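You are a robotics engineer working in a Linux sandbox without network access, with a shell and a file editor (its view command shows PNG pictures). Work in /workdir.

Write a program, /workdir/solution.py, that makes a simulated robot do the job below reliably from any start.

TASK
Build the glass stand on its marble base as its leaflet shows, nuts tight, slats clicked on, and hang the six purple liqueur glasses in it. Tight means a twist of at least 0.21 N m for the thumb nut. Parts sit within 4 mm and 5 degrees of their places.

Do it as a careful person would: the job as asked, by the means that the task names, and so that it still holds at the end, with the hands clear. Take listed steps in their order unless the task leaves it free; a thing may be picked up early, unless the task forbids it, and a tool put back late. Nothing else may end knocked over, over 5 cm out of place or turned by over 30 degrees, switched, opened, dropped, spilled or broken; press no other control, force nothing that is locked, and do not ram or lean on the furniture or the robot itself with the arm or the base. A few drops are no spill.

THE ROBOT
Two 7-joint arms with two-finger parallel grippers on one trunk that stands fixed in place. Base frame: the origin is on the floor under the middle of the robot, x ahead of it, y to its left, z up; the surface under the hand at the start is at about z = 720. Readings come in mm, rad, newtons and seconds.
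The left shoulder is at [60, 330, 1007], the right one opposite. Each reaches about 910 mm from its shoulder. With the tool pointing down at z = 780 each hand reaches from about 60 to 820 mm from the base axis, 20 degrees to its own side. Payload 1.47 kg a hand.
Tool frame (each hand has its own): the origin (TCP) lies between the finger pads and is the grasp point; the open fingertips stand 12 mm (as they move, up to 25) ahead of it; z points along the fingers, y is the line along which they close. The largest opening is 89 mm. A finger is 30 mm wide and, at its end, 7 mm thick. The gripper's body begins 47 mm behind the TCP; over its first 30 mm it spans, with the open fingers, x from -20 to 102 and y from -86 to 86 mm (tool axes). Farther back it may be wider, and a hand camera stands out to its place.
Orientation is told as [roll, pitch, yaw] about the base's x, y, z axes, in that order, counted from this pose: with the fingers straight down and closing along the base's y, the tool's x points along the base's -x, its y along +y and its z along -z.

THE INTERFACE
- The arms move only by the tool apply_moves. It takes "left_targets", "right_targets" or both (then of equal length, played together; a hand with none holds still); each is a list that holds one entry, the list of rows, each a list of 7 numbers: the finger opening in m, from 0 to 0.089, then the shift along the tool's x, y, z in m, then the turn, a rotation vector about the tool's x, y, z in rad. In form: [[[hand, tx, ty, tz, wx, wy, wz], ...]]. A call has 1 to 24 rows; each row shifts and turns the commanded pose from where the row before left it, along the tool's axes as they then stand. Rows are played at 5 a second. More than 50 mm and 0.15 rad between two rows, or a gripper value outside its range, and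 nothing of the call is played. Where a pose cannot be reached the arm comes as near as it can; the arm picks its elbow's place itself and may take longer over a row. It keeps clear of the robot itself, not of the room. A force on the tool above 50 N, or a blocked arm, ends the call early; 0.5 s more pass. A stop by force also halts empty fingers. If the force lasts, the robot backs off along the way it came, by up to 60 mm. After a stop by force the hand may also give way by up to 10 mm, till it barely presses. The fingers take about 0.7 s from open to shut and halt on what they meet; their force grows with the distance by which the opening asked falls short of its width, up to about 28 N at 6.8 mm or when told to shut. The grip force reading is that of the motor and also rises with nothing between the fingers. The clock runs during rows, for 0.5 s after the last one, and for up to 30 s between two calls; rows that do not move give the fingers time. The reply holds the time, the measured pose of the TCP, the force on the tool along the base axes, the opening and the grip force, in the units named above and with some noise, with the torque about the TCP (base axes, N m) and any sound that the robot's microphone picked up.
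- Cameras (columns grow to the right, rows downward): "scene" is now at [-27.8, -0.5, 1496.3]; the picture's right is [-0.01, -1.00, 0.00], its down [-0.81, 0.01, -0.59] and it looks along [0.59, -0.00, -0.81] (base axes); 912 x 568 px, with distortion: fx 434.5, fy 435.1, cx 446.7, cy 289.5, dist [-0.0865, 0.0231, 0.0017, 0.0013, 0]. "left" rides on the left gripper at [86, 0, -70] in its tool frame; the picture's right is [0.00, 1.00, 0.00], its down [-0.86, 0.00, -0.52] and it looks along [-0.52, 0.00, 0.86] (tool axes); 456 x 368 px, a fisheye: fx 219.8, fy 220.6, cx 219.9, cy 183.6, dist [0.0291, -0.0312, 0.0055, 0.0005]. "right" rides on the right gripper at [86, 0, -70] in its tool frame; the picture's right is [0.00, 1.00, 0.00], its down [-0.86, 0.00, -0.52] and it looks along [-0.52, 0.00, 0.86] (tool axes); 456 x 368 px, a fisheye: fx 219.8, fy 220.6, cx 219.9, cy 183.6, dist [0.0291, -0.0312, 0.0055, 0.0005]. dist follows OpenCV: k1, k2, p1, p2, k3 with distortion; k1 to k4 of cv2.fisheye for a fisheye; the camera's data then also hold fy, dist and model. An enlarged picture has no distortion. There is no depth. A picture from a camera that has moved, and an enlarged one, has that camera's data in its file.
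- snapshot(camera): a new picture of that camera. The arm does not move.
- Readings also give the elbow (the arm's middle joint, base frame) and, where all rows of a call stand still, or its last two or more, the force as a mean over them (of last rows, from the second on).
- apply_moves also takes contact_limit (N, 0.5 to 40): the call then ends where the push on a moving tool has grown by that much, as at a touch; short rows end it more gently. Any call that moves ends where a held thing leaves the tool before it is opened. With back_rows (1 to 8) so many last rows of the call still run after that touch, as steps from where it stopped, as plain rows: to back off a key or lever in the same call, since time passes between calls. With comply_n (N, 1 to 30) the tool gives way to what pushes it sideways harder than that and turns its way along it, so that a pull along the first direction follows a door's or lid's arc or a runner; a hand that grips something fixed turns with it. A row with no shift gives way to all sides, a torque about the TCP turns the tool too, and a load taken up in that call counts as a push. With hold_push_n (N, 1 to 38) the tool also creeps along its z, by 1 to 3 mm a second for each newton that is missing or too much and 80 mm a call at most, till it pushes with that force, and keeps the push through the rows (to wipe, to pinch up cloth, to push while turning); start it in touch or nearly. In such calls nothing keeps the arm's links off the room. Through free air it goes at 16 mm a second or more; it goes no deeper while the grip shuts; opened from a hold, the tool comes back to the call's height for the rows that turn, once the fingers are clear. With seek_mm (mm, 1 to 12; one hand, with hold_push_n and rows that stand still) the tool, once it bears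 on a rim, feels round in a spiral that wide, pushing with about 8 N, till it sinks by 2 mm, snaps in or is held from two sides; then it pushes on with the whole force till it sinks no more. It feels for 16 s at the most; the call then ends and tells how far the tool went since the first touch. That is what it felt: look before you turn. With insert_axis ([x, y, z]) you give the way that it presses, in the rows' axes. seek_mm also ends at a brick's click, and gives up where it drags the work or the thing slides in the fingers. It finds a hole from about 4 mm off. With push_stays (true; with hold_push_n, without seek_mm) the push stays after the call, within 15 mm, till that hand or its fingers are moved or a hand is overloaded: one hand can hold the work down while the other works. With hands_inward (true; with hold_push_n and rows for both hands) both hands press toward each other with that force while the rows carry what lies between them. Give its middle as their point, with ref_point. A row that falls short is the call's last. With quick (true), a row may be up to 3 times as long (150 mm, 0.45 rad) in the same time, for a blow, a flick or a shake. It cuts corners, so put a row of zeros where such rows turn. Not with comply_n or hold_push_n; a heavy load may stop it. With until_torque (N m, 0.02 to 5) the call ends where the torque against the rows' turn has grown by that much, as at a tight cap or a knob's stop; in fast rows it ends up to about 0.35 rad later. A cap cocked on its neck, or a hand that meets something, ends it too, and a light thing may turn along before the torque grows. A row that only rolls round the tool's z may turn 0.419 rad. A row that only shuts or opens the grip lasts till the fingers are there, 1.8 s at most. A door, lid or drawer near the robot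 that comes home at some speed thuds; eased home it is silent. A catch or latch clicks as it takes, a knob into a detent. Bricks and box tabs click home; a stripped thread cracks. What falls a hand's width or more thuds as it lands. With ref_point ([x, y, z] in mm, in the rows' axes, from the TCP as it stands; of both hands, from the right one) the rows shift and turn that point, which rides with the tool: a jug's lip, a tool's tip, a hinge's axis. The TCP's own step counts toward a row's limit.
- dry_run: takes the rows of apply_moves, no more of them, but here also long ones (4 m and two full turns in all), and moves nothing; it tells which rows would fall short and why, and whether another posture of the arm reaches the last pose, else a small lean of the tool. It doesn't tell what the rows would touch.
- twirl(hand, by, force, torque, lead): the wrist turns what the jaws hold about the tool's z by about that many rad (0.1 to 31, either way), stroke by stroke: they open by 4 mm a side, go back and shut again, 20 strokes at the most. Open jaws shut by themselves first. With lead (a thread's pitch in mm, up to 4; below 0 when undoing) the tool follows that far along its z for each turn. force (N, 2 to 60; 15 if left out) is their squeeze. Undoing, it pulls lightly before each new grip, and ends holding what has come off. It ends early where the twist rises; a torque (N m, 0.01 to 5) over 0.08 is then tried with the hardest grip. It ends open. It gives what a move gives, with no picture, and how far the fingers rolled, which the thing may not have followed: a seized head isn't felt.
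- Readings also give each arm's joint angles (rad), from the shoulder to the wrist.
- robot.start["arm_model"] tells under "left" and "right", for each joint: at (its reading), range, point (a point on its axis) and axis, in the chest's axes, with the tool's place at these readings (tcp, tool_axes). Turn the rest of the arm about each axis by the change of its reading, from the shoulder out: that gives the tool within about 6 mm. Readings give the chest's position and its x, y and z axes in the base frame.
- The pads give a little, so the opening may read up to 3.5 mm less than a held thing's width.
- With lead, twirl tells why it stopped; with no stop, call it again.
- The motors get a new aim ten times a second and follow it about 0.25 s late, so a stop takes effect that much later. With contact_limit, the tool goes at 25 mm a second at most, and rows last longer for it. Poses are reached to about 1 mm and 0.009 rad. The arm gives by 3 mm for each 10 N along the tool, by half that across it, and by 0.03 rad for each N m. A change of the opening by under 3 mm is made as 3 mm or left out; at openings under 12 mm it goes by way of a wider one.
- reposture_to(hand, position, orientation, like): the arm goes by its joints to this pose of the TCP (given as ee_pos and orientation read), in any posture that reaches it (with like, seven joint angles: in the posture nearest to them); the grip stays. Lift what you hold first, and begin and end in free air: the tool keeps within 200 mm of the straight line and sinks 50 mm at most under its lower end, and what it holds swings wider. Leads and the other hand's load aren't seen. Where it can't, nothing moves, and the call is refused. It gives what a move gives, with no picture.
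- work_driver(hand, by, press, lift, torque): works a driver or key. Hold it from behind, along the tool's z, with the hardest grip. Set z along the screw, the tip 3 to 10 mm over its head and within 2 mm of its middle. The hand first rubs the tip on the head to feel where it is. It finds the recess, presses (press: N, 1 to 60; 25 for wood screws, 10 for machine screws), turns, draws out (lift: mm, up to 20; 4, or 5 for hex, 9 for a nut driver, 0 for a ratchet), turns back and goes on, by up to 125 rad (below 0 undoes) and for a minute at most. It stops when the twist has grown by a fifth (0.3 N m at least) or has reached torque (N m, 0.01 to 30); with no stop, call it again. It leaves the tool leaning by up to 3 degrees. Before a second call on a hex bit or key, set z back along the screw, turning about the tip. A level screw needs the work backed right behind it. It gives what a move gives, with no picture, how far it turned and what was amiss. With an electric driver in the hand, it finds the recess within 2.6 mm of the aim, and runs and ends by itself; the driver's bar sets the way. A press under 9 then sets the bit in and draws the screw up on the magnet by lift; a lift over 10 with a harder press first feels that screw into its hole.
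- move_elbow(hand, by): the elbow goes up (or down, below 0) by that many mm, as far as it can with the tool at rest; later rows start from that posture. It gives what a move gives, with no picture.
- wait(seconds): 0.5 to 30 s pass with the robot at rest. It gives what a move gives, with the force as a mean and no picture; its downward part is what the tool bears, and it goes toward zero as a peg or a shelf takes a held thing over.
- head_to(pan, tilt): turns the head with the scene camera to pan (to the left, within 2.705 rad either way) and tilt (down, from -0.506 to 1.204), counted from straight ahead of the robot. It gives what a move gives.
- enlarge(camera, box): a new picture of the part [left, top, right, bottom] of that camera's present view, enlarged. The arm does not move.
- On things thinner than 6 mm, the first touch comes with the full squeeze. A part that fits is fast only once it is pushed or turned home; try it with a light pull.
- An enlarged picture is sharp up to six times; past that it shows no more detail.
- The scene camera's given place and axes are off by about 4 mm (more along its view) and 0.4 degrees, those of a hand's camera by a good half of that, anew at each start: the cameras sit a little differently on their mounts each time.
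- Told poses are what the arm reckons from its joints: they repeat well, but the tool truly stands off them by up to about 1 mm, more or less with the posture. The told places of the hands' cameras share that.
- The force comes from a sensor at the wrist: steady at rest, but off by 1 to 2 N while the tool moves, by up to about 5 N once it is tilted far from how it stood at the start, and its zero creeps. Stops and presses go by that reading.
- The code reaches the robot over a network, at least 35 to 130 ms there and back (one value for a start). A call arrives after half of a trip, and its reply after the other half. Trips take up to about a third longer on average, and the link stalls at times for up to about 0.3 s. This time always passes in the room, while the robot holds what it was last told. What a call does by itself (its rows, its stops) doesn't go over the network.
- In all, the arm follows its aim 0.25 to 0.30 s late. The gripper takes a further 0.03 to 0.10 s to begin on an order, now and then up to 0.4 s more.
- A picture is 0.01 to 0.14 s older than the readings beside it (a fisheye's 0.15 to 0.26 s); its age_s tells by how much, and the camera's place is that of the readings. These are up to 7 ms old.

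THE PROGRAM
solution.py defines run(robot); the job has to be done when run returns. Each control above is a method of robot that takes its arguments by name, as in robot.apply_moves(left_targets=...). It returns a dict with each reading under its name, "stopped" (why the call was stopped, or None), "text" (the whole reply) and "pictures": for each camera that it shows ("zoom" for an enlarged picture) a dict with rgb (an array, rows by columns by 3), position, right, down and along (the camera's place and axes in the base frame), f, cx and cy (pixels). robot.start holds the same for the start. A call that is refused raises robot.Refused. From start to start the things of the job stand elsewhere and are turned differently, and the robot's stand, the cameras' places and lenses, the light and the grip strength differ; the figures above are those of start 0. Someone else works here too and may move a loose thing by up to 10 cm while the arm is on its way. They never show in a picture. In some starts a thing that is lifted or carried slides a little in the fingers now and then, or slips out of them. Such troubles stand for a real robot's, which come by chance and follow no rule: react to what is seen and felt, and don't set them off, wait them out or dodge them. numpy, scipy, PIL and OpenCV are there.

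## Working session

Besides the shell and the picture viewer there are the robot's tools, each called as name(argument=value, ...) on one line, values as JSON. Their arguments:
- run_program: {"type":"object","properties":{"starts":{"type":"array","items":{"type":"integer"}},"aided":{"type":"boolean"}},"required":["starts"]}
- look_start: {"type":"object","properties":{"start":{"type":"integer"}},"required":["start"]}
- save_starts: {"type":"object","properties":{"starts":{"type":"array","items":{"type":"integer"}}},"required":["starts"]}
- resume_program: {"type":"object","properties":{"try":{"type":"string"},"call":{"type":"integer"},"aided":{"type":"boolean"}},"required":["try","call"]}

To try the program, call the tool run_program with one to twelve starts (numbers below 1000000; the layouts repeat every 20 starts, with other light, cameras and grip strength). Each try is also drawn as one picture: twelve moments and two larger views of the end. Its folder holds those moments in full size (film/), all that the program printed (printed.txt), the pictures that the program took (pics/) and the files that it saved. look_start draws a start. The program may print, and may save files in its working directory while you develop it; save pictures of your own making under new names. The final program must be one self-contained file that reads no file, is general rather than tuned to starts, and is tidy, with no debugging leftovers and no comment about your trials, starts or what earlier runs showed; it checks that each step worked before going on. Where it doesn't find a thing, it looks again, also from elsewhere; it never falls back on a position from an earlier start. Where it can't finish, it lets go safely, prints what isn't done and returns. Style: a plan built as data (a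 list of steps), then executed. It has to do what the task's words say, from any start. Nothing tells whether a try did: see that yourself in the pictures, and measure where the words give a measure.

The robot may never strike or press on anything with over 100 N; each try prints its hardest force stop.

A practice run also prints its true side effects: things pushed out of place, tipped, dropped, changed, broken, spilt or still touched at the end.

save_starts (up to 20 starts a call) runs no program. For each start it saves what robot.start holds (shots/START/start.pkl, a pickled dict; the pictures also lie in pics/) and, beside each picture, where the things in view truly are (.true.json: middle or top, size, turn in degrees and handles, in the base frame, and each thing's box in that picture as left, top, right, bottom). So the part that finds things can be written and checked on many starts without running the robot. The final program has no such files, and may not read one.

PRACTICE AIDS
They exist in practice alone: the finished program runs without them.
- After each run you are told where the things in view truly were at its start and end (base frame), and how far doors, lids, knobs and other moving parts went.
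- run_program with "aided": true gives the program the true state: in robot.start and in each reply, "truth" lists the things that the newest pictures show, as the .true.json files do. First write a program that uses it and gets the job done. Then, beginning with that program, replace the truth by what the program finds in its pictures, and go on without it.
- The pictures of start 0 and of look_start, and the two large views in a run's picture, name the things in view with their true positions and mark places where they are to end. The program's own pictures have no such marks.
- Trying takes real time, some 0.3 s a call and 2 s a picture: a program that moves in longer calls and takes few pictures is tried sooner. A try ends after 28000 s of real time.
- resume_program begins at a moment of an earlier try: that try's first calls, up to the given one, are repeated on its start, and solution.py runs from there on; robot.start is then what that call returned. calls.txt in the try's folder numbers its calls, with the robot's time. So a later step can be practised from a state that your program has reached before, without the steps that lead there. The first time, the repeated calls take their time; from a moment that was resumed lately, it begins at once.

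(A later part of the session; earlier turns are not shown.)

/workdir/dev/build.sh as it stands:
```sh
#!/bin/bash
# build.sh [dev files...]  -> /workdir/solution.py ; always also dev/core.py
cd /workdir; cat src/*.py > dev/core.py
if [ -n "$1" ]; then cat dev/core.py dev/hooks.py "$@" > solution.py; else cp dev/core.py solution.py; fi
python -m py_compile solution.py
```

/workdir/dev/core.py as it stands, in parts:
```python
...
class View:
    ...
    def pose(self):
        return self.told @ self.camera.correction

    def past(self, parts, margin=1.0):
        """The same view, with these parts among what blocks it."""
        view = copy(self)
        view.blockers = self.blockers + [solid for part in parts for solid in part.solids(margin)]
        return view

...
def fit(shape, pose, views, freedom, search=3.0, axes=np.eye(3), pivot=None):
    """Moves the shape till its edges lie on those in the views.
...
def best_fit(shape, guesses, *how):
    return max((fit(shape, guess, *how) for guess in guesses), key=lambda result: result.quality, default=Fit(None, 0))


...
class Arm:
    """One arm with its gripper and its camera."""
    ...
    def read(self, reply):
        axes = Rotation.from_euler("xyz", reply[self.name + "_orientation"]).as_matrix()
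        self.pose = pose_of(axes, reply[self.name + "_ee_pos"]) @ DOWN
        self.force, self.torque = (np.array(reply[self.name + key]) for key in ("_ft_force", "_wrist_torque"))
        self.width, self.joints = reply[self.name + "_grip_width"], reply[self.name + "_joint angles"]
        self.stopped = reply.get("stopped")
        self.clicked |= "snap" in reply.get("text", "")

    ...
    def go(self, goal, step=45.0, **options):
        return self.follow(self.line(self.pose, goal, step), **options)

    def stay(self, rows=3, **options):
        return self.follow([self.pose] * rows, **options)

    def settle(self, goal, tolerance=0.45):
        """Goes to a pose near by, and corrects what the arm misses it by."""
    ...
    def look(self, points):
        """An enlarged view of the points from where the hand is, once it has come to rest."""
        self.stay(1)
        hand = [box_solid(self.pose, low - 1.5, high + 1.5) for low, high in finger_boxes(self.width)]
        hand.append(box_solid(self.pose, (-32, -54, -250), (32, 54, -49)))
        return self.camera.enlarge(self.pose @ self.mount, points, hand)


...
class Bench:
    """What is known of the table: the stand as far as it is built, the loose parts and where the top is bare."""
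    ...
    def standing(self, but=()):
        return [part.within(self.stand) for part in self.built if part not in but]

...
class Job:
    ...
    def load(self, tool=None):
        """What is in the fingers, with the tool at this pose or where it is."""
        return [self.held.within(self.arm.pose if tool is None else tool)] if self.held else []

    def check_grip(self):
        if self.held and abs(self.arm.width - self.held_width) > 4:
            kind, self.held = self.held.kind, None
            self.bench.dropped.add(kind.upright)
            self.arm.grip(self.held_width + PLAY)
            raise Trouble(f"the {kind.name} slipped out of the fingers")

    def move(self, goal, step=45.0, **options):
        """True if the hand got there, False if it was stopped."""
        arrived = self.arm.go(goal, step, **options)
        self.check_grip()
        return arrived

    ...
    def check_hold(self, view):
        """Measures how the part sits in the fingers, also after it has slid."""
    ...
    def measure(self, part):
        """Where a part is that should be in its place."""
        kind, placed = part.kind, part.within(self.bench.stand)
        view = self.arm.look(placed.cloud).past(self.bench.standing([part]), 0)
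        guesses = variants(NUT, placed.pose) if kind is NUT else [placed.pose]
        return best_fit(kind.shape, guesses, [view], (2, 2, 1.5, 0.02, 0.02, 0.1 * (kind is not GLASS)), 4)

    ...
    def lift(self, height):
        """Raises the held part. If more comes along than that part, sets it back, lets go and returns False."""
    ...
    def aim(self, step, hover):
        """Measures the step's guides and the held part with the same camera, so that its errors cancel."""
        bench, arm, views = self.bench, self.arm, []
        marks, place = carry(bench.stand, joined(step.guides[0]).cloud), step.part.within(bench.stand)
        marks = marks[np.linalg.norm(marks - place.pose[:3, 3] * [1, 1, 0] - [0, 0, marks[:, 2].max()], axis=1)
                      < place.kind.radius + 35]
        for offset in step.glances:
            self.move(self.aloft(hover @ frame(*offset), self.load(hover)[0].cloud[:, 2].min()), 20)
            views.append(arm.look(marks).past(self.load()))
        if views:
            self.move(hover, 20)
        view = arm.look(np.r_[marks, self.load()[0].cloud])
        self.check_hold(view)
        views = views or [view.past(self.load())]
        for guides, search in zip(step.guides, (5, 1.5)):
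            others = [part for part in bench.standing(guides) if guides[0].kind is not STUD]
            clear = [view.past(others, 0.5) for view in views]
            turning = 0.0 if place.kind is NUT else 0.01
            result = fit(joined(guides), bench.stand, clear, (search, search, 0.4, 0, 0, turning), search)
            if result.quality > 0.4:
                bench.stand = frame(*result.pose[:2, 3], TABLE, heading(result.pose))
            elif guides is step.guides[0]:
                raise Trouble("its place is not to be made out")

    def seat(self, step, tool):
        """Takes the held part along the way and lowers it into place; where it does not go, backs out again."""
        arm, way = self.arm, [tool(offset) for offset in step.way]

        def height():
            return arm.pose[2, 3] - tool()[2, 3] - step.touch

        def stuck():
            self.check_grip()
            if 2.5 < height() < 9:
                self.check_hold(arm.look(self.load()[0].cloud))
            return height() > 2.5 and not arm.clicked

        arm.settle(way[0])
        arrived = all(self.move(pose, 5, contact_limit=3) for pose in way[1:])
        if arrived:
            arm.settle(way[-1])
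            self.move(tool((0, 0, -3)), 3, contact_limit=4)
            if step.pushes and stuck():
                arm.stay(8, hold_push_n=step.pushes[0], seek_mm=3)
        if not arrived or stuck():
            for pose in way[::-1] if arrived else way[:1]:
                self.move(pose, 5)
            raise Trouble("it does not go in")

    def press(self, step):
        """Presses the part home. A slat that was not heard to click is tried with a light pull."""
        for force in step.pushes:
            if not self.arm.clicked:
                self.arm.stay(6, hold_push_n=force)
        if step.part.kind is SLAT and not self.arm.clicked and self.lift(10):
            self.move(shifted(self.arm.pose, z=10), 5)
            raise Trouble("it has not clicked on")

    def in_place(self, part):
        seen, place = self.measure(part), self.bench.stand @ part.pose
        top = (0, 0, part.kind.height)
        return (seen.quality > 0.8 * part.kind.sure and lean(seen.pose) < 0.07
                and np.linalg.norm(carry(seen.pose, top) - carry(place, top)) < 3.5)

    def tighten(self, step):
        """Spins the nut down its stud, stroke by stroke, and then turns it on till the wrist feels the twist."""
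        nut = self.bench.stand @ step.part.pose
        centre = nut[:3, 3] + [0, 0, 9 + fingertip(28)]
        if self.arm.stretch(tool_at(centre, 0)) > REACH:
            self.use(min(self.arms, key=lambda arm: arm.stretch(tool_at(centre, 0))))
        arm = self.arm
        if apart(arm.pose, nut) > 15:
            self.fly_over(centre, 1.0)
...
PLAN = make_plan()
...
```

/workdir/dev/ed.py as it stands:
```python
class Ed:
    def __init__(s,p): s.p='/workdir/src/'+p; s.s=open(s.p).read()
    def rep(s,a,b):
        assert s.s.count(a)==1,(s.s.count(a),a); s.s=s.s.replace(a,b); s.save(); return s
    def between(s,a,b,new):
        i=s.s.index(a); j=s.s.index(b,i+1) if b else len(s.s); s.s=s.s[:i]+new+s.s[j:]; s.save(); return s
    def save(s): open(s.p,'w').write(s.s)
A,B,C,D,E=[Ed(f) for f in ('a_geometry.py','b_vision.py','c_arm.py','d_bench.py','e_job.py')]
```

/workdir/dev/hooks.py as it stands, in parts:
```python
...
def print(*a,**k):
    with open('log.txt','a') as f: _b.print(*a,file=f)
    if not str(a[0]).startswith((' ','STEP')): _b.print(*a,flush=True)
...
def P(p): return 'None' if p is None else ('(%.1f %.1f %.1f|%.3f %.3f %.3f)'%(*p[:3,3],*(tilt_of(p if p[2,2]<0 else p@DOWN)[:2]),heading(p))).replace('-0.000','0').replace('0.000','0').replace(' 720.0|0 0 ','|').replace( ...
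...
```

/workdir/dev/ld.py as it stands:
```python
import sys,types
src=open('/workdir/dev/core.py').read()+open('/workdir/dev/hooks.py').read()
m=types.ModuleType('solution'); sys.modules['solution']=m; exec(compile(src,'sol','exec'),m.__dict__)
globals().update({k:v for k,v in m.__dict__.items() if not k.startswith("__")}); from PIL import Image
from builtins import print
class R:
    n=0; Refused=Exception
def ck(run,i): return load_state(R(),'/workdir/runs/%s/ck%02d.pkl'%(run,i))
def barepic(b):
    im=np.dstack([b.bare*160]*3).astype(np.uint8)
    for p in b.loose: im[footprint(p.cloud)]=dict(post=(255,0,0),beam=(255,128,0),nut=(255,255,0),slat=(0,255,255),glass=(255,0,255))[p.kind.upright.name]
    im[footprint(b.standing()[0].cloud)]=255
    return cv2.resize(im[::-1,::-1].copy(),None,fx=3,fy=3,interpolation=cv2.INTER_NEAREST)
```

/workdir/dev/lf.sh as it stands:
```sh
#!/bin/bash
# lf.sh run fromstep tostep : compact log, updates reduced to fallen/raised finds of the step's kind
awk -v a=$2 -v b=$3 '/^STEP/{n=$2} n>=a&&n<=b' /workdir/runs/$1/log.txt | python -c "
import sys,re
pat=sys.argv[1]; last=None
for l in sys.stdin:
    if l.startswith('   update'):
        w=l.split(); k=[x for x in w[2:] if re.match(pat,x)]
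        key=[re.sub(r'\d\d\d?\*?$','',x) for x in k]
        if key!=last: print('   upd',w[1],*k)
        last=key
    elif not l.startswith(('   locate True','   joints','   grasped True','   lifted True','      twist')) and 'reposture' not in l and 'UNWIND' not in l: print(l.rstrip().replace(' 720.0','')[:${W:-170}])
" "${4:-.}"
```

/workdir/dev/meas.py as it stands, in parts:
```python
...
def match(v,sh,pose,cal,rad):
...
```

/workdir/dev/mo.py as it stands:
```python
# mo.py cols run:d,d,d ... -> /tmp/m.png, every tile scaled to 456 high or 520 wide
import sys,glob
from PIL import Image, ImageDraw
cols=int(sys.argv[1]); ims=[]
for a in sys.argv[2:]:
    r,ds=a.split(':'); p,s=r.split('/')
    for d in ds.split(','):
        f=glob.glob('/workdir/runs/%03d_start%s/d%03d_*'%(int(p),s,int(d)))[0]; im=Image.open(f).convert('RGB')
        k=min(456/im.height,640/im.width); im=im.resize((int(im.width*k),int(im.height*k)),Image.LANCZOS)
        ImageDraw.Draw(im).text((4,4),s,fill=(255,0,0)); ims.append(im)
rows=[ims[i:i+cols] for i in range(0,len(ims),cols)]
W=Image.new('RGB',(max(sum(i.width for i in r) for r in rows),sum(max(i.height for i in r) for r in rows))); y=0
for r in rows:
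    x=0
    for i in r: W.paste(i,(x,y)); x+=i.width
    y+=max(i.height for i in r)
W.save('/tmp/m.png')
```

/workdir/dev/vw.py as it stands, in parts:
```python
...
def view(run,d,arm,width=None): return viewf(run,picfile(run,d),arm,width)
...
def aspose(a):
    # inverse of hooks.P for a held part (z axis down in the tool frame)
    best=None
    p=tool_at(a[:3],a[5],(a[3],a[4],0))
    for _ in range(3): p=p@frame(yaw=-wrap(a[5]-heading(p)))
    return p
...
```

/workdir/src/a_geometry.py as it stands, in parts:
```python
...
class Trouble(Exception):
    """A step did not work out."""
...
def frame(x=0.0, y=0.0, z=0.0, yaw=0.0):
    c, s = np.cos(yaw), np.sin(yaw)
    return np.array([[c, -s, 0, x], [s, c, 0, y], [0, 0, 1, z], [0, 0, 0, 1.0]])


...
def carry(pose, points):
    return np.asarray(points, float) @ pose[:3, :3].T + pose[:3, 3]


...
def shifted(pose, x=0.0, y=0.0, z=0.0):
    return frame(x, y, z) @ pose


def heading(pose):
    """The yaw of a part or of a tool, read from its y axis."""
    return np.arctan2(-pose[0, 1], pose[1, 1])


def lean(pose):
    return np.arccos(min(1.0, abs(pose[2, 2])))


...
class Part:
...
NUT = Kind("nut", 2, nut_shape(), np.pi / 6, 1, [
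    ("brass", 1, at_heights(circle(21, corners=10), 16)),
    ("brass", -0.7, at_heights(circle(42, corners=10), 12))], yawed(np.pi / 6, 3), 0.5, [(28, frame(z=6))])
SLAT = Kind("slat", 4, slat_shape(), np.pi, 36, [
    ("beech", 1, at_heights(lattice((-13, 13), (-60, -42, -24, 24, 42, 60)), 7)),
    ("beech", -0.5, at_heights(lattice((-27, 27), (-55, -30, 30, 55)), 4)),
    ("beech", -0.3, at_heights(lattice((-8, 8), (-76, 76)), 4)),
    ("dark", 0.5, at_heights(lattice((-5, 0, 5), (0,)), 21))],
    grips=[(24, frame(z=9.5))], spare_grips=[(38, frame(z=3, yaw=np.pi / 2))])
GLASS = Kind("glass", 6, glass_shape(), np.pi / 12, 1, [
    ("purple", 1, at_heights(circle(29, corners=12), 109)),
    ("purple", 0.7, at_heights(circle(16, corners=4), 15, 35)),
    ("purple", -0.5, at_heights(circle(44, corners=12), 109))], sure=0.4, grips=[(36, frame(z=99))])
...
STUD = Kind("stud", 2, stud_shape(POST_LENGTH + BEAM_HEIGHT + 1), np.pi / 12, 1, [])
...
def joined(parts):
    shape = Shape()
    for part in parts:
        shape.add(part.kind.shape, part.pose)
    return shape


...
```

```bash
cd /workdir; W=210 dev/lf.sh 036_start205 0 7 '^(l|u)?n' | head -90
```

```text
STEP 0 check the hand cameras  call 0 t 0 real 0
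   cal q0.97 d[1, 2] [ 0.19 -2.8   0.64] [ 0.   -0.    0.17]
   cal q0.97 d[3, 4] [2.32 0.86 0.75] [-0.    0.    0.22]
STEP 1 find the kit  call 12 t 8 real 9
   upd d7 n(358,163)92* n(325,-121)79*
   upd d8 n(325,-121)87* n(358,163)92
   upd d9 n(359,163)94* n(325,-121)88*
STEP 2 bring the base within reach  call 20 t 19 real 78
STEP 3 stand the far post in its socket  call 20 t 19 real 78
   grasp left post (605.5 274.2|-0.332) tool (605.5 274.2 829.8|0 0 2.810) room 29.1 play 9 wrist 2.91
   close (605.5 274.2|-0.332) -> (603.7 273.5|-0.253) q0.64 d11
   hold  (-0.2 0.2 110.3|0 0 -.001) -> (1.2 -0.4 109.3|0.005 .011 -.002) q0.89 d12
   hold  (1.2 -0.4 109.3|0.005 .011 -.002) -> (1.2 0.2 109.2|0.002 .012 -.001) q0.81 d13
   hold  (1.2 0.2 109.2|0.002 .012 -.001) -> (1.1 0.1 109.0|0.002 .013 -.001) q0.84 d15
   aim  (523.4 -14.5|-.097) -> (523.9 -14.9|-.097) q0.88 d[16]
      #52  cont=4 [641.1, -26.2, 869.2] F [-0.2, 0.0, -0.5] w 24.1 | row 4 (left hand): TOUCH |
      #53  hold=12 seek=3 [643.0, -26.8, 850.3] F [0.0, 0.1, 0.2] w 24.1 | row 8 (left hand): it sank and bears again, or is held from two sides | the left tool went since the first touch: [1.6, -0.5, -19.2]
   seated  (643.0 -26.8 850.3|-.002 -.004 -.096) home (641.0 -26.5 849.1|0 -.013 -.098)
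      #54  hold=12 [643.3, -27.0, 850.3] F [-4.3, 2.9, 11.7] w 24.1 |  |
   measure (641.4 -26.3 740.0|0 0 -.097) -> (640.9 -26.7 740.3|0.002 .018 -0.102) q0.86 d[17]
STEP 4 stand the near post in its socket  call 58 t 93 real 165
   grasp left post (535.3 279.7|0.382) tool (535.3 279.7 829.8|0 0 0.382) room 33.7 play 9 wrist 0.49
   close (535.3 279.7|0.382) -> (536.3 281.2|0.421) q0.71 d19
   hold  (-1.0 0.7 109.7|-.005 -.002 0) -> (0.4 -0.2 108.9|0.003 .016 -.001) q0.86 d20
   hold  (0.4 -0.2 108.9|0.003 .016 -.001) -> (0.1 -0.2 108.9|0.003 .015 -.001) q0.86 d21
   hold  (0.1 -0.2 108.9|0.003 .015 -.001) -> (0.2 -0.3 108.9|0.003 .016 -.001) q0.86 d23
   aim  (522.9 -15.3|-.096) -> (523.9 -15.7|-.096) q0.92 d[24]
      #93  cont=4 [404.8, -4.1, 849.9] F [0.3, 0.0, 0.0] w 24.1 | row 9 (left hand): TOUCH |
   seated  (404.8 -4.1 849.9|0.001 -.014 -.096) home (404.9 -4.4 848.9|0.002 -.016 -.097)
      #94  hold=12 [406.0, -5.0, 849.4] F [-0.5, 2.3, 11.8] w 24.1 |  |
   measure (406.4 -4.5 740.0|0 0 -.096) -> (405.4 -3.9 740.6|0.003 .014 -.098) q0.77 d[25]
STEP 5 lay the beam on the studs  call 98 t 147 real 224
   grasp right beam (571.1 -148.4|-3.131) tool (571.1 -148.4 748.8|0 0 .010) room 7.4 play 9 wrist 0.33
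   close (571.1 -148.4|-3.131) -> (572.0 -147.3|-3.129) q0.83 d27
   hold  (0.4 0.6 29.0|-.002 .004 .004) -> (0.6 0.1 27.3|-.019 -.002 .003) q0.92 d28
   hold  (0.6 0.1 27.3|-.019 -.002 .003) -> (0.6 0.3 27.4|-.019 -.002 .004) q0.94 d29
   hold  (0.6 0.3 27.4|-.019 -.002 .004) -> (0.6 0.2 27.3|-.019 -.002 .003) q0.93 d31
   aim  (525.1 -16.0|-.092) -> (524.8 -16.0|-.090) q0.73 d[32, 33]
      #137  cont=4 [525.7, -14.7, 881.2] F [0.1, -0.5, -0.3] w 24.1 | row 13 (right hand): TOUCH |
   seated  (525.7 -14.7 881.2|-.009 -.002 -.087) home (525.5 -15.8 879.3|-.019 .004 -.087)
      #138  hold=10 [526.3, -14.6, 881.2] F [-2.0, -1.7, 9.4] w 24.1 |  |
   measure (524.8 -16.0 852.0|0 0 -.090) -> (526.0 -15.1 853.4|0.003 -.008 -.092) q0.91 d[34]
STEP 6 set the far nut on its stud  call 142 t 208 real 285
   upd d35 n(328,-121)86* n(359,163)94
   grasp right nut (328.3 -120.7|0.036) tool (328.3 -120.7 750.6|0 0 -1.011) room 20.8 play 9 wrist 1.67
   close (328.3 -120.7|0.036) -> (328.9 -120.0|-0.192) q0.96 d36
   hold  (0.6 0.3 30.6|-.004 -.003 .005) -> (0.7 0.2 29.8|-.004 -.004 .005) q0.99 d37
   hold  (0.7 0.2 29.8|-.004 -.004 .005) -> (1.1 0.1 29.9|-.004 -.005 .006) q0.99 d38
   hold  (1.1 0.1 29.9|-.004 -.005 .006) -> (1.1 0.2 29.6|-.003 -.006 .006) q1.00 d40
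   aim  (527.1 -15.5|-.092) -> (527.0 -16.2|-.092) q0.82 d[41]
      #174  cont=4 [646.3, -26.6, 914.6] F [0.0, -0.5, -0.2] w 28.1 | row 4 (right hand): TOUCH |
   hold  (1.1 0.2 29.6|-.003 -.006 .006) -> (1.4 0.1 29.6|-.003 -.006 .006) q1.00 d42
      #177  hold=4 seek=3 [646.3, -30.2, 914.7] F [0.2, 0.2, 2.6] w 28.1 |  | the right tool went since the first touch: [-0.2, -3.0, 0.2]
   hold  (1.4 0.1 29.6|-.003 -.006 .006) -> (1.4 0.3 29.6|-.003 -.005 .006) q1.00 d43
   seated it does not go in (645.9 -27.6 914.5|-.004 .007 -.077) home (646.1 -27.4 899.6|-.003 .005 -.086)
Trying to set the far nut on its stud: it does not go in.
   upd d46 n(360,162)92*
   hold  (1.4 0.3 29.6|-.003 -.005 .006) -> (1.4 -.0 29.5|-.003 -.004 .006) q1.00 d49
   hold  (1.4 -.0 29.5|-.003 -.004 .006) -> (1.4 0.4 29.5|-.003 -.004 .006) q1.00 d51
   aim  (527.2 -16.7|-.094) -> (527.0 -15.7|-.094) q0.83 d[52]
      #198  cont=4 [646.4, -27.0, 914.6] F [-0.1, -0.8, -0.1] w 28.1 | row 3 (right hand): TOUCH |
   hold  (1.4 0.4 29.5|-.003 -.004 .006) -> (1.3 0.4 29.5|-.003 -.003 .006) q1.00 d53
      #201  hold=4 seek=3 [646.3, -30.4, 914.7] F [-0.2, 0.0, 3.0] w 28.1 |  | the right tool went since the first touch: [0.5, -3.1, 0.2]
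   hold  (1.3 0.4 29.5|-.003 -.003 .006) -> (1.6 0.1 29.6|-.003 -.003 .006) q1.00 d54
   seated it does not go in (645.8 -27.4 914.6|-.008 .010 -.080) home (646.1 -26.9 899.6|-.002 .003 -.087)
Trying to set the far nut on its stud: it does not go in.
   upd d57 n(361,163)91*
   hold  (1.6 0.1 29.6|-.003 -.003 .006) -> (1.5 0.2 29.5|-.002 -.002 .006) q1.00 d61
      #219  cont=2.5 [372.1, -120.2, 750.6] F [-0.3, -0.8, 0.1] w 28.1 | row 7 (right hand): TOUCH |
   put down  (371.1 -120.8 796.2|0.002 .004 .007)
   upd d62 n(371,-121)90* n(361,163)94
   grasp right nut (371.1 -120.6|0.008) tool (371.1 -120.6 750.6|0 0 -0.516) room 13.6 play 9 wrist 1.11
   close (371.1 -120.6|0.008) -> (371.4 -120.2|-.007) q0.99 d63
   hold  (-0.1 -0.1 30.6|0 0 -.005) -> (0.1 -0.1 29.9|0 -.003 -.005) q0.97 d64
   hold  (0.1 -0.1 29.9|0 -.003 -.005) -> (0.5 -0.1 29.8|0 -.004 -.005) q1.00 d65
   hold  (0.5 -0.1 29.8|0 -.004 -.005) -> (0.4 0.1 29.7|0 -.005 -.005) q1.00 d67
   aim  (527.2 -17.0|-.093) -> (526.9 -16.0|-.093) q0.84 d[68]
      #255  cont=4 [645.3, -26.9, 914.6] F [-0.1, -0.1, -0.2] w 28.1 | row 3 (right hand): TOUCH |
   hold  (0.4 0.1 29.7|0 -.005 -.005) -> (0.6 -.0 29.6|0 -.005 -.005) q1.00 d69
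      #258  hold=4 seek=3 [645.9, -29.1, 914.7] F [-0.5, 0.2, 2.6] w 28.1 |  | the right tool went since the first touch: [0.3, -2.4, 0.1]
   hold  (0.6 -.0 29.6|0 -.005 -.005) -> (0.6 0.1 29.4|0.001 -.005 -.006) q1.00 d70
   seated it does not go in (645.0 -27.6 914.9|-.004 .009 -.090) home (645.1 -27.2 899.4|0.001 .005 -.099)
Trying to set the far nut on its stud: it does not go in.
   upd d73 n(360,162)92*
   hold  (0.6 0.1 29.4|0.001 -.005 -.006) -> (0.6 0.3 29.6|0.001 -.004 -.006) q0.99 d76
   hold  (0.6 0.3 29.6|0.001 -.004 -.006) -> (0.7 .0 29.5|0.001 -.005 -.006) q0.99 d78
   aim  (527.0 -16.7|-.094) -> (527.1 -16.1|-.094) q0.87 d[79]
      #280  cont=4 [646.0, -27.0, 914.8] F [-0.7, -0.5, -0.1] w 28.1 | row 4 (right hand): TOUCH |
   hold  (0.7 .0 29.5|0.001 -.005 -.006) -> (0.7 -0.1 29.5|0.001 -.004 -.006) q1.00 d80
      #283  hold=4 seek=3 [645.9, -29.2, 914.7] F [-0.4, 0.2, 2.9] w 28.1 |  | the right tool went since the first touch: [0.3, -2.1, 0.1]
```

```bash
cd /workdir; W=210 dev/lf.sh 036_start205 12 13 '^l?s' | head -70
```

```text
STEP 12 click on slat 3  call 579 t 952 real 1134
   upd d122 s(458,-279)90* s(623,-294)93
   grasp right slat (457.6 -279.1|2.590) tool (457.6 -279.1 754.3|0 0 -0.552) room 47.9 play 9 wrist 0.68
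   close (457.6 -279.1|2.590) -> (459.1 -278.2|2.591) q0.93 d123
   hold  (0.3 .0 34.6|0 .002 0) -> (1.2 0.1 33.8|0 .009 .001) q0.95 d124
The arm finds no room here to change its posture.
The arm finds no room here to change its posture.
   hold  (1.2 0.1 33.8|0 .009 .001) -> (1.3 0.1 33.7|0.001 .008 .001) q0.93 d125
   hold  (1.3 0.1 33.7|0.001 .008 .001) -> (1.4 .0 33.6|0.001 .008 .001) q0.94 d127
   aim  (528.3 -16.1|-.090) -> (525.5 -15.5|-.091) q0.83 d[128]
      #619  cont=4 [500.5, -12.5, 917.2] F [-0.5, -0.9, -0.6] w 24.1 | row 4 (right hand): TOUCH |
      #620  hold=12 seek=3 [500.4, -9.7, 905.1] F [-0.4, -1.9, 0.1] w 24.1 | row 8 (right hand): it sank and bears again, or is held from two sides | the right tool went since the first touch: [-0.1, 2.4, -0.9]
   seated  (500.4 -9.7 905.1|-.010 -.009 -.094) home (500.7 -13.3 903.6|0.001 -.008 -.089)
   measure (499.7 -13.1 870.0|0 0 -.091) -> (499.6 -12.4 871.3|-.008 .003 -.095) q0.96 d[129]
STEP 13 click on slat 4  call 624 t 1014 real 1198
   upd d130 s(623,-294)89*
   grasp right slat (622.8 -293.8|3.037) tool (622.8 -293.8 754.3|0 0 3.037) room 47.9 play 9 wrist 3.31
   close (622.8 -293.8|3.037) -> (621.4 -292.9|3.038) q0.84 d131
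   hold  (-0.3 -0.4 34.5|-.005 -.003 -.003) -> (1.3 0.1 32.3|-.009 .022 .003) q0.91 d132
   hold  (1.3 0.1 32.3|-.009 .022 .003) -> (1.3 0.1 32.1|-.008 .021 .002) q0.94 d133
   hold  (1.3 0.1 32.1|-.008 .021 .002) -> (1.4 -0.1 32.1|-.007 .020 .002) q0.93 d135
   aim  (529.0 -15.5|-.085) -> (529.2 -15.2|-.089) q0.62 d[136]
      #663  cont=4 [451.7, -8.3, 917.9] F [-0.1, -0.9, 0.4] w 24.1 | row 3 (right hand): TOUCH |
      #664  hold=12 seek=3 [448.8, -7.8, 904.5] F [0.1, -0.9, 0.7] w 24.1 | row 8 (right hand): it sank and bears again, or is held from two sides | the right tool went since the first touch: [-3.5, -0.1, -13.0
   seated  (448.8 -7.8 904.5|-.006 -.008 -.084) home (452.2 -8.1 902.2|-.009 -.020 -.087)
      #665  hold=12 [449.0, -6.5, 904.4] F [-2.3, -3.5, 11.9] w 24.1 |  |
      #666  hold=20 [448.6, -5.9, 903.4] F [-4.5, -5.4, 20.1] w 24.1 |  | heard: snap
   measure (451.5 -8.3 870.0|0 0 -.089) -> (447.8 -7.4 871.0|-.009 .002 -.084) q0.98 d[137]
Trying to click on slat 4: the slat is not in its place.
   upd d140
   LODGED 0.95 (0.2 2.5 1.5|-.011 -.006 .001) q0.93 d[143]
   grasp right slat (448.1 -7.1 871.3|-.012 -.005 -.087) tool (447.9 -6.7 905.6|-.012 -.005 -.087) room 10.5 play 9 wrist 0.78
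   close (448.1 -7.1 871.3|-.012 -.005 -.087) -> (448.3 -7.2 871.3|-.012 -.005 -.088) q0.96 d144
      #696  hold=12 [448.5, -5.6, 905.6] F [-4.6, -3.7, 12.8] w 24.1 |  |
      #697  hold=20 [448.3, -4.9, 905.1] F [-6.6, -3.8, 19.0] w 24.1 |  |
      #698  hold=29 [448.8, -3.9, 904.5] F [-10.0, -5.4, 28.7] w 24.1 |  |
      #699  hold=38 [449.3, -2.9, 904.5] F [-13.5, -7.9, 38.3] w 24.1 |  |
   hold  (0.4 0.3 34.1|-.004 -.001 .003) -> (1.4 -0.4 32.5|0.013 .015 -.002) q0.95 d145
Trying to click on slat 4: it has not clicked on.
   locate False (525.3 -16.1|-.089) -> (525.3 -16.1|-.089) q0.43 d[146]
   locate False (525.3 -16.1|-.089) -> (525.3 -16.1|-.089) q0.48 d[147]
Trying to click on slat 4: the marble base is not to be seen.
   locate False (525.3 -16.1|-.089) -> (525.3 -16.1|-.089) q0.41 d[148]
   locate False (525.3 -16.1|-.089) -> (525.3 -16.1|-.089) q0.48 d[149]
Trying to click on slat 4: the marble base is not to be seen.
   locate False (525.3 -16.1|-.089) -> (525.3 -16.1|-.089) q0.43 d[150]
   hold  (1.4 -0.4 32.5|0.013 .015 -.002) -> (1.6 0.2 32.4|-.001 .035 .004) q0.90 d155
   locate False (542.3 -18.7|-.091) -> (542.3 -18.7|-.091) q0.43 d[156]
Trying to click on slat 4: the stand is not where it was.
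Not done: click on slat 4; hang glass 1 on the right; hang glass 2 on the right; hang glass 3 on the right; hang glass 1 on the left; hang glass 2 on the left; hang glass 3 on the left; check the glasses.
   hold  (1.6 0.2 32.4|-.001 .035 .004) -> (1.7 .0 32.5|-.001 .037 .004) q0.89 d158
      #738  cont=5.0 [380.1, -150.3, 884.3] F [-0.5, -0.7, -3.7] w 24.1 | row 5 (right hand): TOUCH |
   put down something is in the way (380.1 -150.3 884.3|-.015 .032 -2.611)
While stopping: something is in the way.
END call 738 t 1236 real 1535
```

View /workdir/runs/036_start205/film.png

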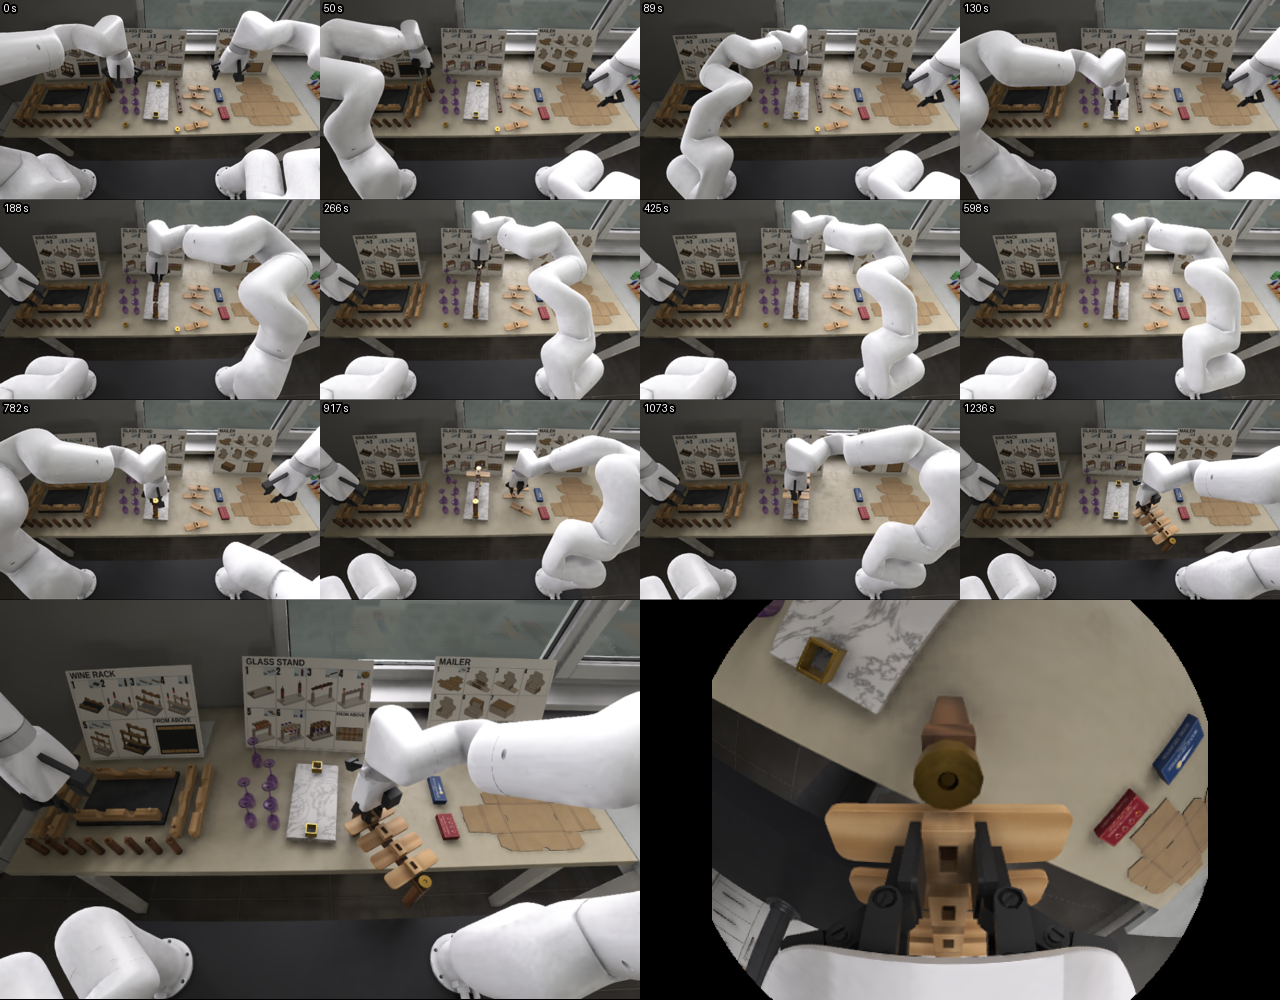

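```bash
cd /workdir; grep -n "lifted" runs/036_start205/log.txt | tail -3; W=210 dev/lf.sh 036_start205 6 11 '^xx' | tail -n +52 | grep -v "^   hold\|upd" | head -50; cd dev; python mo.py 3 36/205:41,42,43,128,134,136
```

```text
241:   lifted True slat 0.50
261:   lifted True slat 0.60
289:   lifted True slat -23.00
   close (370.3 -120.5|0.008) -> (370.7 -120.3|-.004) q1.00 d90
   aim  (526.8 -16.9|-.094) -> (527.0 -16.1|-.094) q0.82 d[95]
      #340  cont=4 [645.7, -26.9, 914.2] F [-0.7, -0.6, -0.1] w 28.1 | row 4 (right hand): TOUCH |
      #343  hold=4 seek=3 [646.1, -29.1, 908.2] F [0.0, 2.3, 1.6] w 28.1 |  | the right tool went since the first touch: [0.9, -2.2, -0.4]
   seated  (646.1 -29.1 908.2|0.010 .008 -.094) home (645.4 -27.4 899.3|-.002 .004 -.095)
      #344  hold=4 [646.3, -29.1, 908.2] F [-0.5, 2.1, 3.3] w 28.1 |  |
STEP 7 tighten the far nut  call 346 t 544 real 708
      #391  unti=0.12 [644.4, -27.3, 903.1] F [-1.0, -0.4, -0.4] w 28.1 | row 3 (right hand): the torque grew by the amount asked |
   measure (644.5 -27.1 870.0|0 0 -.094) -> (642.9 -26.8 872.0|-.004 -.008 -0.223) q0.98 d[97]
STEP 8 set the near nut on its stud  call 407 t 666 real 843
   grasp left nut (358.1 162.0|-0.136) tool (358.1 162.0 750.6|0 0 -0.136) room 10.7 play 9 wrist 0.38
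   close (358.1 162.0|-0.136) -> (359.2 162.4|-0.404) q0.94 d99
   aim  (523.9 -15.9|-.095) -> (524.7 -16.0|-.095) q0.76 d[104]
      #444  cont=4 [406.9, -4.8, 908.7] F [0.5, -0.2, 0.0] w 28.1 | row 5 (left hand): TOUCH |
   seated  (406.9 -4.8 908.7|-.008 -.006 -.096) home (407.4 -4.7 900.7|-.008 -.003 -.096)
      #445  hold=4 [406.9, -5.2, 908.7] F [-0.6, 1.0, 3.5] w 28.1 |  |
STEP 9 tighten the near nut  call 447 t 719 real 886
      #490  unti=0.12 [407.9, -4.9, 904.2] F [0.6, -0.2, -0.1] w 28.7 | row 3 (left hand): the torque grew by the amount asked |
   measure (407.2 -4.7 870.0|0 0 -.095) -> (407.1 -3.7 870.2|0.001 -.002 -0.208) q0.96 d[105]
STEP 10 click on slat 1  call 507 t 845 real 1030
   grasp right slat (352.6 -231.3|0.197) tool (352.6 -231.3 754.3|0 0 -2.944) room 47.9 play 9 wrist 3.27
   close (352.6 -231.3|0.197) -> (351.9 -231.6|0.197) q0.92 d107
   aim  (528.4 -15.6|-.095) -> (525.3 -15.1|-.092) q0.84 d[112]
      #537  cont=4 [602.8, -22.1, 907.3] F [-0.4, -1.1, 0.2] w 24.1 | row 8 (right hand): TOUCH |
   seated  (602.8 -22.1 907.3|-.002 -.003 -.084) home (602.6 -22.1 903.9|-.006 -.003 -.089)
      #538  hold=12 [603.0, -21.5, 906.8] F [-1.7, -3.0, 11.1] w 24.1 |  |
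      #539  hold=20 [602.8, -20.0, 905.5] F [-6.5, -4.8, 20.0] w 24.1 |  | heard: snap
   measure (602.9 -22.3 870.0|0 0 -.092) -> (603.1 -22.6 871.6|-.002 .002 -.088) q0.99 d[113]
STEP 11 click on slat 2  call 543 t 902 real 1084
   grasp right slat (558.8 -247.5|-.018) tool (558.8 -247.5 754.3|0 0 3.124) room 27.9 play 9 wrist 3.32
   close (558.8 -247.5|-.018) -> (557.4 -247.2|-.015) q0.79 d115
   aim  (527.8 -16.1|-.094) -> (525.3 -15.6|-.092) q0.88 d[120]
      #574  cont=4 [551.6, -18.0, 905.4] F [-0.4, -0.5, 1.1] w 24.1 | row 8 (right hand): TOUCH |
   seated  (551.6 -18.0 905.4|-.003 -.016 -.091) home (551.3 -17.9 902.0|-.001 -.017 -.091)
      #575  hold=12 [551.4, -17.1, 903.7] F [-2.7, -2.5, 11.7] w 24.1 |  | heard: snap
   measure (551.2 -18.0 870.0|0 0 -.092) -> (551.3 -17.7 871.5|-.003 .002 -.089) q0.99 d[121]
```

View /tmp/m.png

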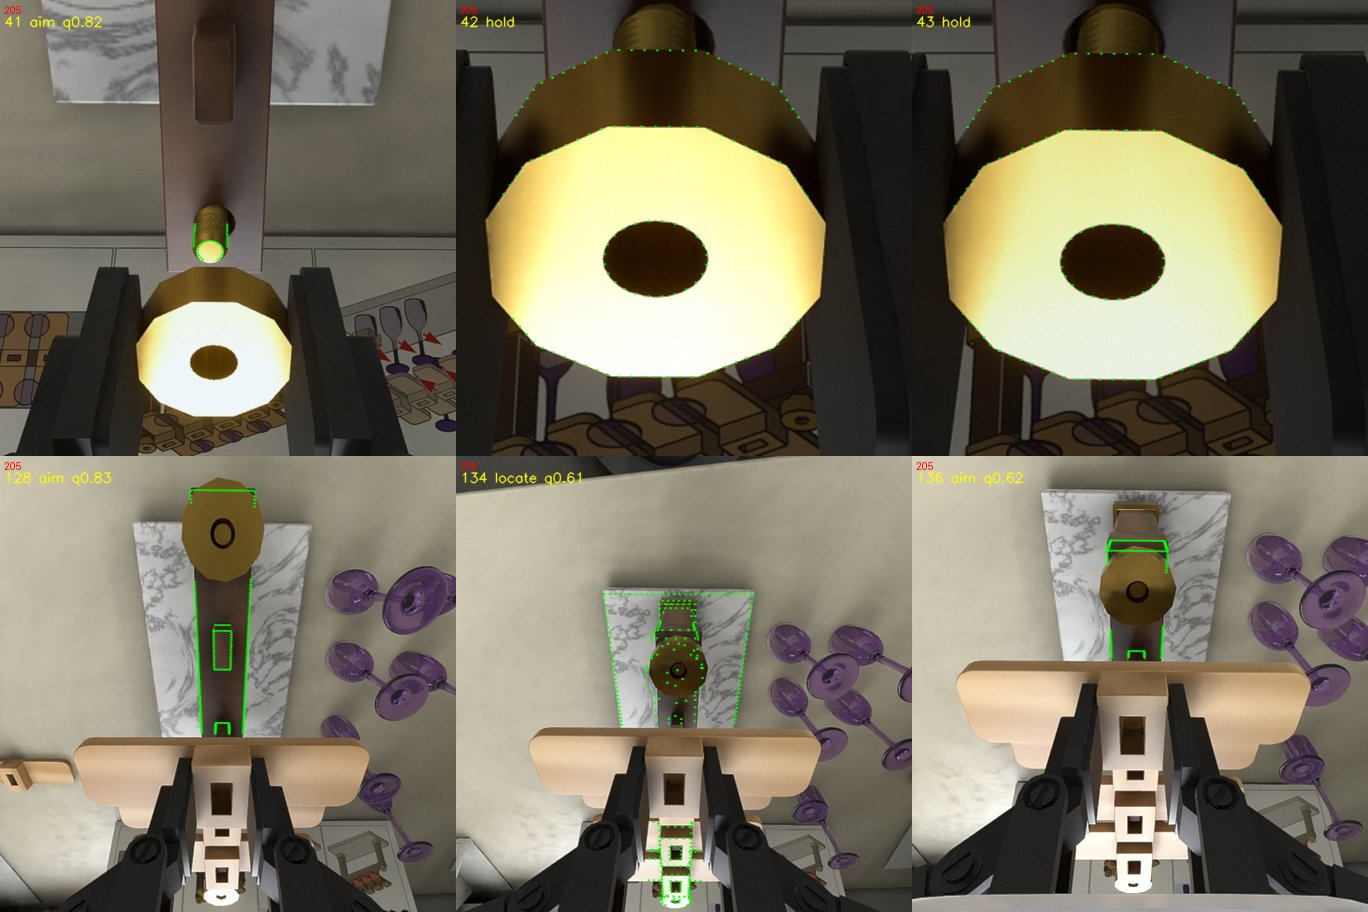

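```bash
cd /workdir; grep -B6 "lifted False" runs/03[3-6]*/log.txt | cut -c1-190 | grep -v "update\|close\|grasp" | head -30; cat > /tmp/s.py <<'EOF'
import glob,re,collections,numpy as np
np.set_printoptions(precision=2,suppress=True,linewidth=170)
def nums(s): return [float(x) for x in re.findall(r'-?\d*\.?\d+',s)]
st=collections.defaultdict(lambda:collections.Counter()); offs=collections.defaultdict(list); aimq=collections.defaultdict(list)
for f in sorted(glob.glob('runs/0[23]*/log.txt')):
    if int(f[5:8])<25: continue
    step=None
    for l in open(f):
        if l.startswith('STEP'): step=int(l.split()[1]); k={3:'post',4:'post',5:'beam',6:'nutF',7:'nutF',8:'nutN',9:'nutN'}.get(step,'slat%d'%(step-9) if 10<=step<14 else 'glass')
        if 'seated' in l: st[k]['seat']+=1; st[k]['fail']+='not go' in l
        if 'not go' in l and 'seated' in l: print(f,k)
        if 'seek' in l and '#' in l: st[k]['seek']+=1
        m=re.match(r'   measure \((.*?)\) -> \((.*?)\)',l)
        if m and len(nums(m[1]))==6: offs[k].append(np.array(nums(m[2])[:3])-nums(m[1])[:3])
        m=re.match(r'   aim .* q([\d.]+)',l)
        if m: aimq[k].append(float(m[1]))
for k in st:
    o=np.array(offs[k]); print(k,dict(st[k]),'mean',o.mean(0),'sd',o.std(0),'max',np.percentile(abs(o),98,axis=0),'aimq',np.percentile(aimq[k],[0,5,50]))
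EOF
python /tmp/s.py
```

```text
runs/025_start29/log.txt post
runs/025_start33/log.txt post
runs/025_start33/log.txt post
runs/028_start61/log.txt beam
runs/036_start205/log.txt nutF
runs/036_start205/log.txt nutF
runs/036_start205/log.txt nutF
runs/036_start205/log.txt nutF
post {'seat': 169, 'fail': 3, 'seek': 41} mean [-0.3   0.15  3.56] sd [0.74 0.65 7.86] max [ 2.19  2.09 21.09] aimq [0.87 0.93 0.97]
beam {'seat': 78, 'fail': 1, 'seek': 2} mean [0.47 0.33 1.32] sd [0.4  0.5  4.79] max [ 1.13  1.1  21.03] aimq [0.69 0.73 0.81]
nutF {'seat': 77, 'fail': 4, 'seek': 6} mean [0.21 0.57 0.5 ] sd [0.61 0.67 4.33] max [ 1.54  1.88 17.28] aimq [0.13 0.59 0.89]
nutN {'seat': 65, 'fail': 0, 'seek': 1} mean [0.41 0.53 1.96] sd [0.7  0.62 6.01] max [ 1.74  1.84 20.94] aimq [0.74 0.78 0.93]
slat1 {'seat': 67, 'fail': 0, 'seek': 5} mean [ 0.38  0.1  -0.08] sd [0.42 0.39 0.84] max [0.97 1.23 1.73] aimq [0.84 0.86 0.92]
slat2 {'seat': 67, 'fail': 0, 'seek': 5} mean [0.34 0.04 0.11] sd [0.29 0.27 1.7 ] max [0.9  0.76 6.46] aimq [0.63 0.88 0.92]
slat3 {'seat': 65, 'fail': 0, 'seek': 4} mean [ 0.43  0.19 -0.07] sd [0.29 0.34 1.  ] max [0.94 1.04 1.3 ] aimq [0.78 0.83 0.91]
slat4 {'seek': 10, 'seat': 62, 'fail': 0} mean [ 0.07 -0.01 -0.19] sd [0.66 0.37 0.47] max [1.26 0.9  1.18] aimq [0.62 0.73 0.87]
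glass {'seat': 348, 'fail': 0} mean [-0.41 -0.22  0.61] sd [0.81 0.83 0.51] max [1.9 2.1 1.5] aimq [0.52 0.73 0.9 ]
```

```bash
cd /workdir; sed -n 280,290p runs/036_start205/log.txt | cut -c1-150; grep -E "^(69[5-9]|70[0-4]) " runs/036_start205/calls.txt; cat > dev/u7.py <<'EOF'
def run(robot):
    arm=Arm.__new__(Arm); arm.robot=robot; arm.name='right'; arm.side=-1; arm.clicked=False; arm.read(robot.start); arm.opening=15
    arm.shoulder=np.array([60,-330,1007.])
    P_=lambda t:_b.print(t,P(arm.pose),arm.force,flush=True)
    P_('start')
    arm.stay(3); P_('stay')
    for i in range(9):
        arm.go(shifted(arm.pose,z=2.5)); arm.stay(2); P_('up')
EOF
dev/build.sh dev/u7.py
```

```text
   LODGED 0.95 (0.2 2.5 1.5|-.011 -.006 .001) q0.93 d[143]
   grasp right slat (448.1 -7.1 871.3|-.012 -.005 -.087) tool (447.9 -6.7 905.6|-.012 -.005 -.087) room 10.5 play 9 wrist 0.78
   close (448.1 -7.1 871.3|-.012 -.005 -.087) -> (448.3 -7.2 871.3|-.012 -.005 -.088) q0.96 d144
   grasped True w 24.1
      #696  hold=12 [448.5, -5.6, 905.6] F [-4.6, -3.7, 12.8] w 24.1 |  | 
      #697  hold=20 [448.3, -4.9, 905.1] F [-6.6, -3.8, 19.0] w 24.1 |  | 
      #698  hold=29 [448.8, -3.9, 904.5] F [-10.0, -5.4, 28.7] w 24.1 |  | 
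      #699  hold=38 [449.3, -2.9, 904.5] F [-13.5, -7.9, 38.3] w 24.1 |  | 
   hold  (0.4 0.3 34.1|-.004 -.001 .003) -> (1.4 -0.4 32.5|0.013 .015 -.002) q0.95 d145
   lifted True slat -23.00
Trying to click on slat 4: it has not clicked on.
695 1149.1 s apply_moves
696 1150.9 s apply_moves
697 1152.8 s apply_moves
698 1153.6 s apply_moves
699 1154.4 s apply_moves
700 1154.5 s enlarge
701 1156.7 s apply_moves
702 1157.7 s apply_moves
703 1160.9 s apply_moves
704 1161.0 s enlarge
```

resume_program(try="036_start205", call=699)

```text
start 205: the program ran to its end; ended at 1194 s after 19 calls; force stops 0; side effects: none; picture: runs/037_start205/film.png
truly, at the start (base frame, mm): 
truly, at the end (base frame, mm): 
start (450.3 -4.9 896.8|-.006 -.009 -.093) [-3.3 -2.2 19.1]
stay (450.3 -4.9 896.8|-.006 -.009 -.093) [-3.3 -2.4 19.2]
up (450.3 -5.2 896.9|-.005 -.010 -.093) [-2.1 -1.4 15.7]
up (450.3 -5.2 896.9|-.006 -.008 -.093) [-1.2 -1.4 12.6]
up (450.1 -5.6 896.8|-.005 -.009 -.093) [ 0.4 -0.6  7.7]
up (450.2 -6.3 896.8|-.005 -.010 -.093) [ 1.3 -0.3  4.3]
up (448.3 -7.1 897.0|-.009 -.004 -.092) [-0.2 -0.8  0.1]
up (448.1 -7.2 899.2|-.009 -.004 -.092) [-0.3 -0.9 -0.3]
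up (449.0 -7.5 902.5|-.009 -.004 -.092) [-0.1 -1.  -0.1]
up (448.9 -7.5 904.2|-.009 -.004 -.092) [-0.4 -0.9 -0.3]
up (448.9 -7.4 906.1|-.009 -.004 -.092) [-0.4 -1.  -0.2]
```

```bash
cd /workdir; cat > /tmp/e.py <<'EOF'
from ed import *
E.rep('''            result = fit(joined(guides), bench.stand, clear, (search, search, 0.4, 0, 0, turning), search)
''','''            guesses = [shifted(bench.stand, *arm.pose[:2, 0] * share * search) for share in (0, 0.6, -0.6)]
            result = best_fit(joined(guides), guesses, clear, (search, search, 0.4, 0, 0, turning), search)
''')
E.between("    def seat(self, step, tool):","    def tighten(self, step):",'''    def seat(self, step, tool):
        """Takes the held part along the way and lowers it into place; where it does not go, backs out again.

        Further tries lie along the tool's x: the camera looks at a slant that way and measures it least well.
        """
        arm, way = self.arm, [tool(offset) for offset in step.way]

        def height():
            return arm.pose[2, 3] - tool()[2, 3] - step.touch

        def stuck():
            self.check_grip()
            if 2.5 < height() < 9:
                self.check_hold(arm.look(self.load()[0].cloud))
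            return height() > 2.5 and not arm.clicked

        arm.settle(way[0])
        if all(self.move(pose, 5, contact_limit=3) for pose in way[1:]):
            for beside in map(frame, (0, 1.6, -1.6) if step.pushes else (0,)):
                arm.settle(way[-1] @ beside)
                self.move(tool((0, 0, -3)) @ beside, 3, contact_limit=4)
                if step.pushes and stuck():
                    arm.stay(8, hold_push_n=step.pushes[0], seek_mm=3)
                if not stuck():
                    return
                self.move(shifted(way[-1], z=step.pushes[0] if step.pushes else 0), 5)
        self.move(way[0], 5)
        raise Trouble("it does not go in")

    def press(self, step):
        """Presses the part home. A slat that was not heard to click is tried with a light pull."""
        arm = self.arm
        for force in step.pushes:
            if not arm.clicked:
                arm.stay(6, hold_push_n=force)
        if step.part.kind is SLAT and not arm.clicked:
            arm.stay(15, hold_push_n=1)
            if self.lift(7):
                self.move(shifted(arm.pose, z=13), 5)
                raise Trouble("it has not clicked on")

    def in_place(self, part):
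        """Whether the part is seen in its place. All but the glasses are centred by what they sit on."""
        seen, place = self.measure(part), self.bench.stand @ part.pose
        top = (0, 0, part.kind.height)
        x, y, z = carry(seen.pose, top) - carry(place, top)
        return (seen.quality > 0.8 * part.kind.sure and lean(seen.pose) < 0.07
                and abs(z) < 3.5 and np.hypot(x, y) < (3.5 if part.kind is GLASS else 7))

''')
EOF
cd dev; PYTHONPATH=. python /tmp/e.py; cd ..; dev/build.sh dev/none.py; cd dev; cat > t31.py <<'EOF'
from vw import *
import sys,os
os.chdir('/tmp')
for f in sorted(glob.glob('/workdir/runs/036_*/log.txt'))[int(sys.argv[1])::2]:
    run=f.split('/')[-2]
    for l in open(f):
        if l.startswith('STEP'): i=int(l.split()[1])
        m=re.match(r'   grasp (\w+) ',l)
        if m: arm=m[1]
        m=re.match(r'   hold  \((.*?)\) -> \((.*?)\)',l)
        if m: hold=aspose(nums(m[2]))
        m=re.match(r'   aim  \((.*?)\) -> \((.*?)\) q([\d.]+) d\[(\d+)\]',l)
        if m and PLAN[i].way:
            step=PLAN[i]; k=step.part.kind; a=nums(m[1]); b=Bench(); b.built+=[s.part for s in PLAN[:i] if s.way]
            v,tool=view(run,int(m[4]),arm,k.grips[0][0]); v=v.past([Part(k,tool@hold)]); res=[]
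            for shares in ((0,),(0,.6,-.6)):
                b.stand=frame(a[0],a[1],720,a[2])
                for guides,search in zip(step.guides,(5,1.5)):
                    clear=[v.past([p for p in b.standing(guides) if guides[0].kind is not STUD],.5)]
                    r=best_fit(joined(guides),[shifted(b.stand,*tool[:2,0]*s*search) for s in shares],clear,(search,search,.4,0,0,0 if k is NUT else .01),search)
                    if r.quality>.4: b.stand=frame(*r.pose[:2,3],720,heading(r.pose))
                res.append(((b.stand@step.part.pose)[:2,3],r.quality))
            d=res[1][0]-res[0][0]
            if np.linalg.norm(d)>.35: print(run,i,k.name,m[4],m[3],'%.2f %.2f'%(res[0][1],res[1][1]),d,flush=True)
EOF
(python t31.py 0 > /tmp/o0 2>&1 & python t31.py 1 > /tmp/o1 2>&1; wait); cat /tmp/o0 /tmp/o1
```

```text
036_start205 13 slat 136 0.62 0.62 0.91 [-3.71  0.35]
036_start211 13 slat 81 0.73 0.73 0.85 [-1.08  0.09]
```

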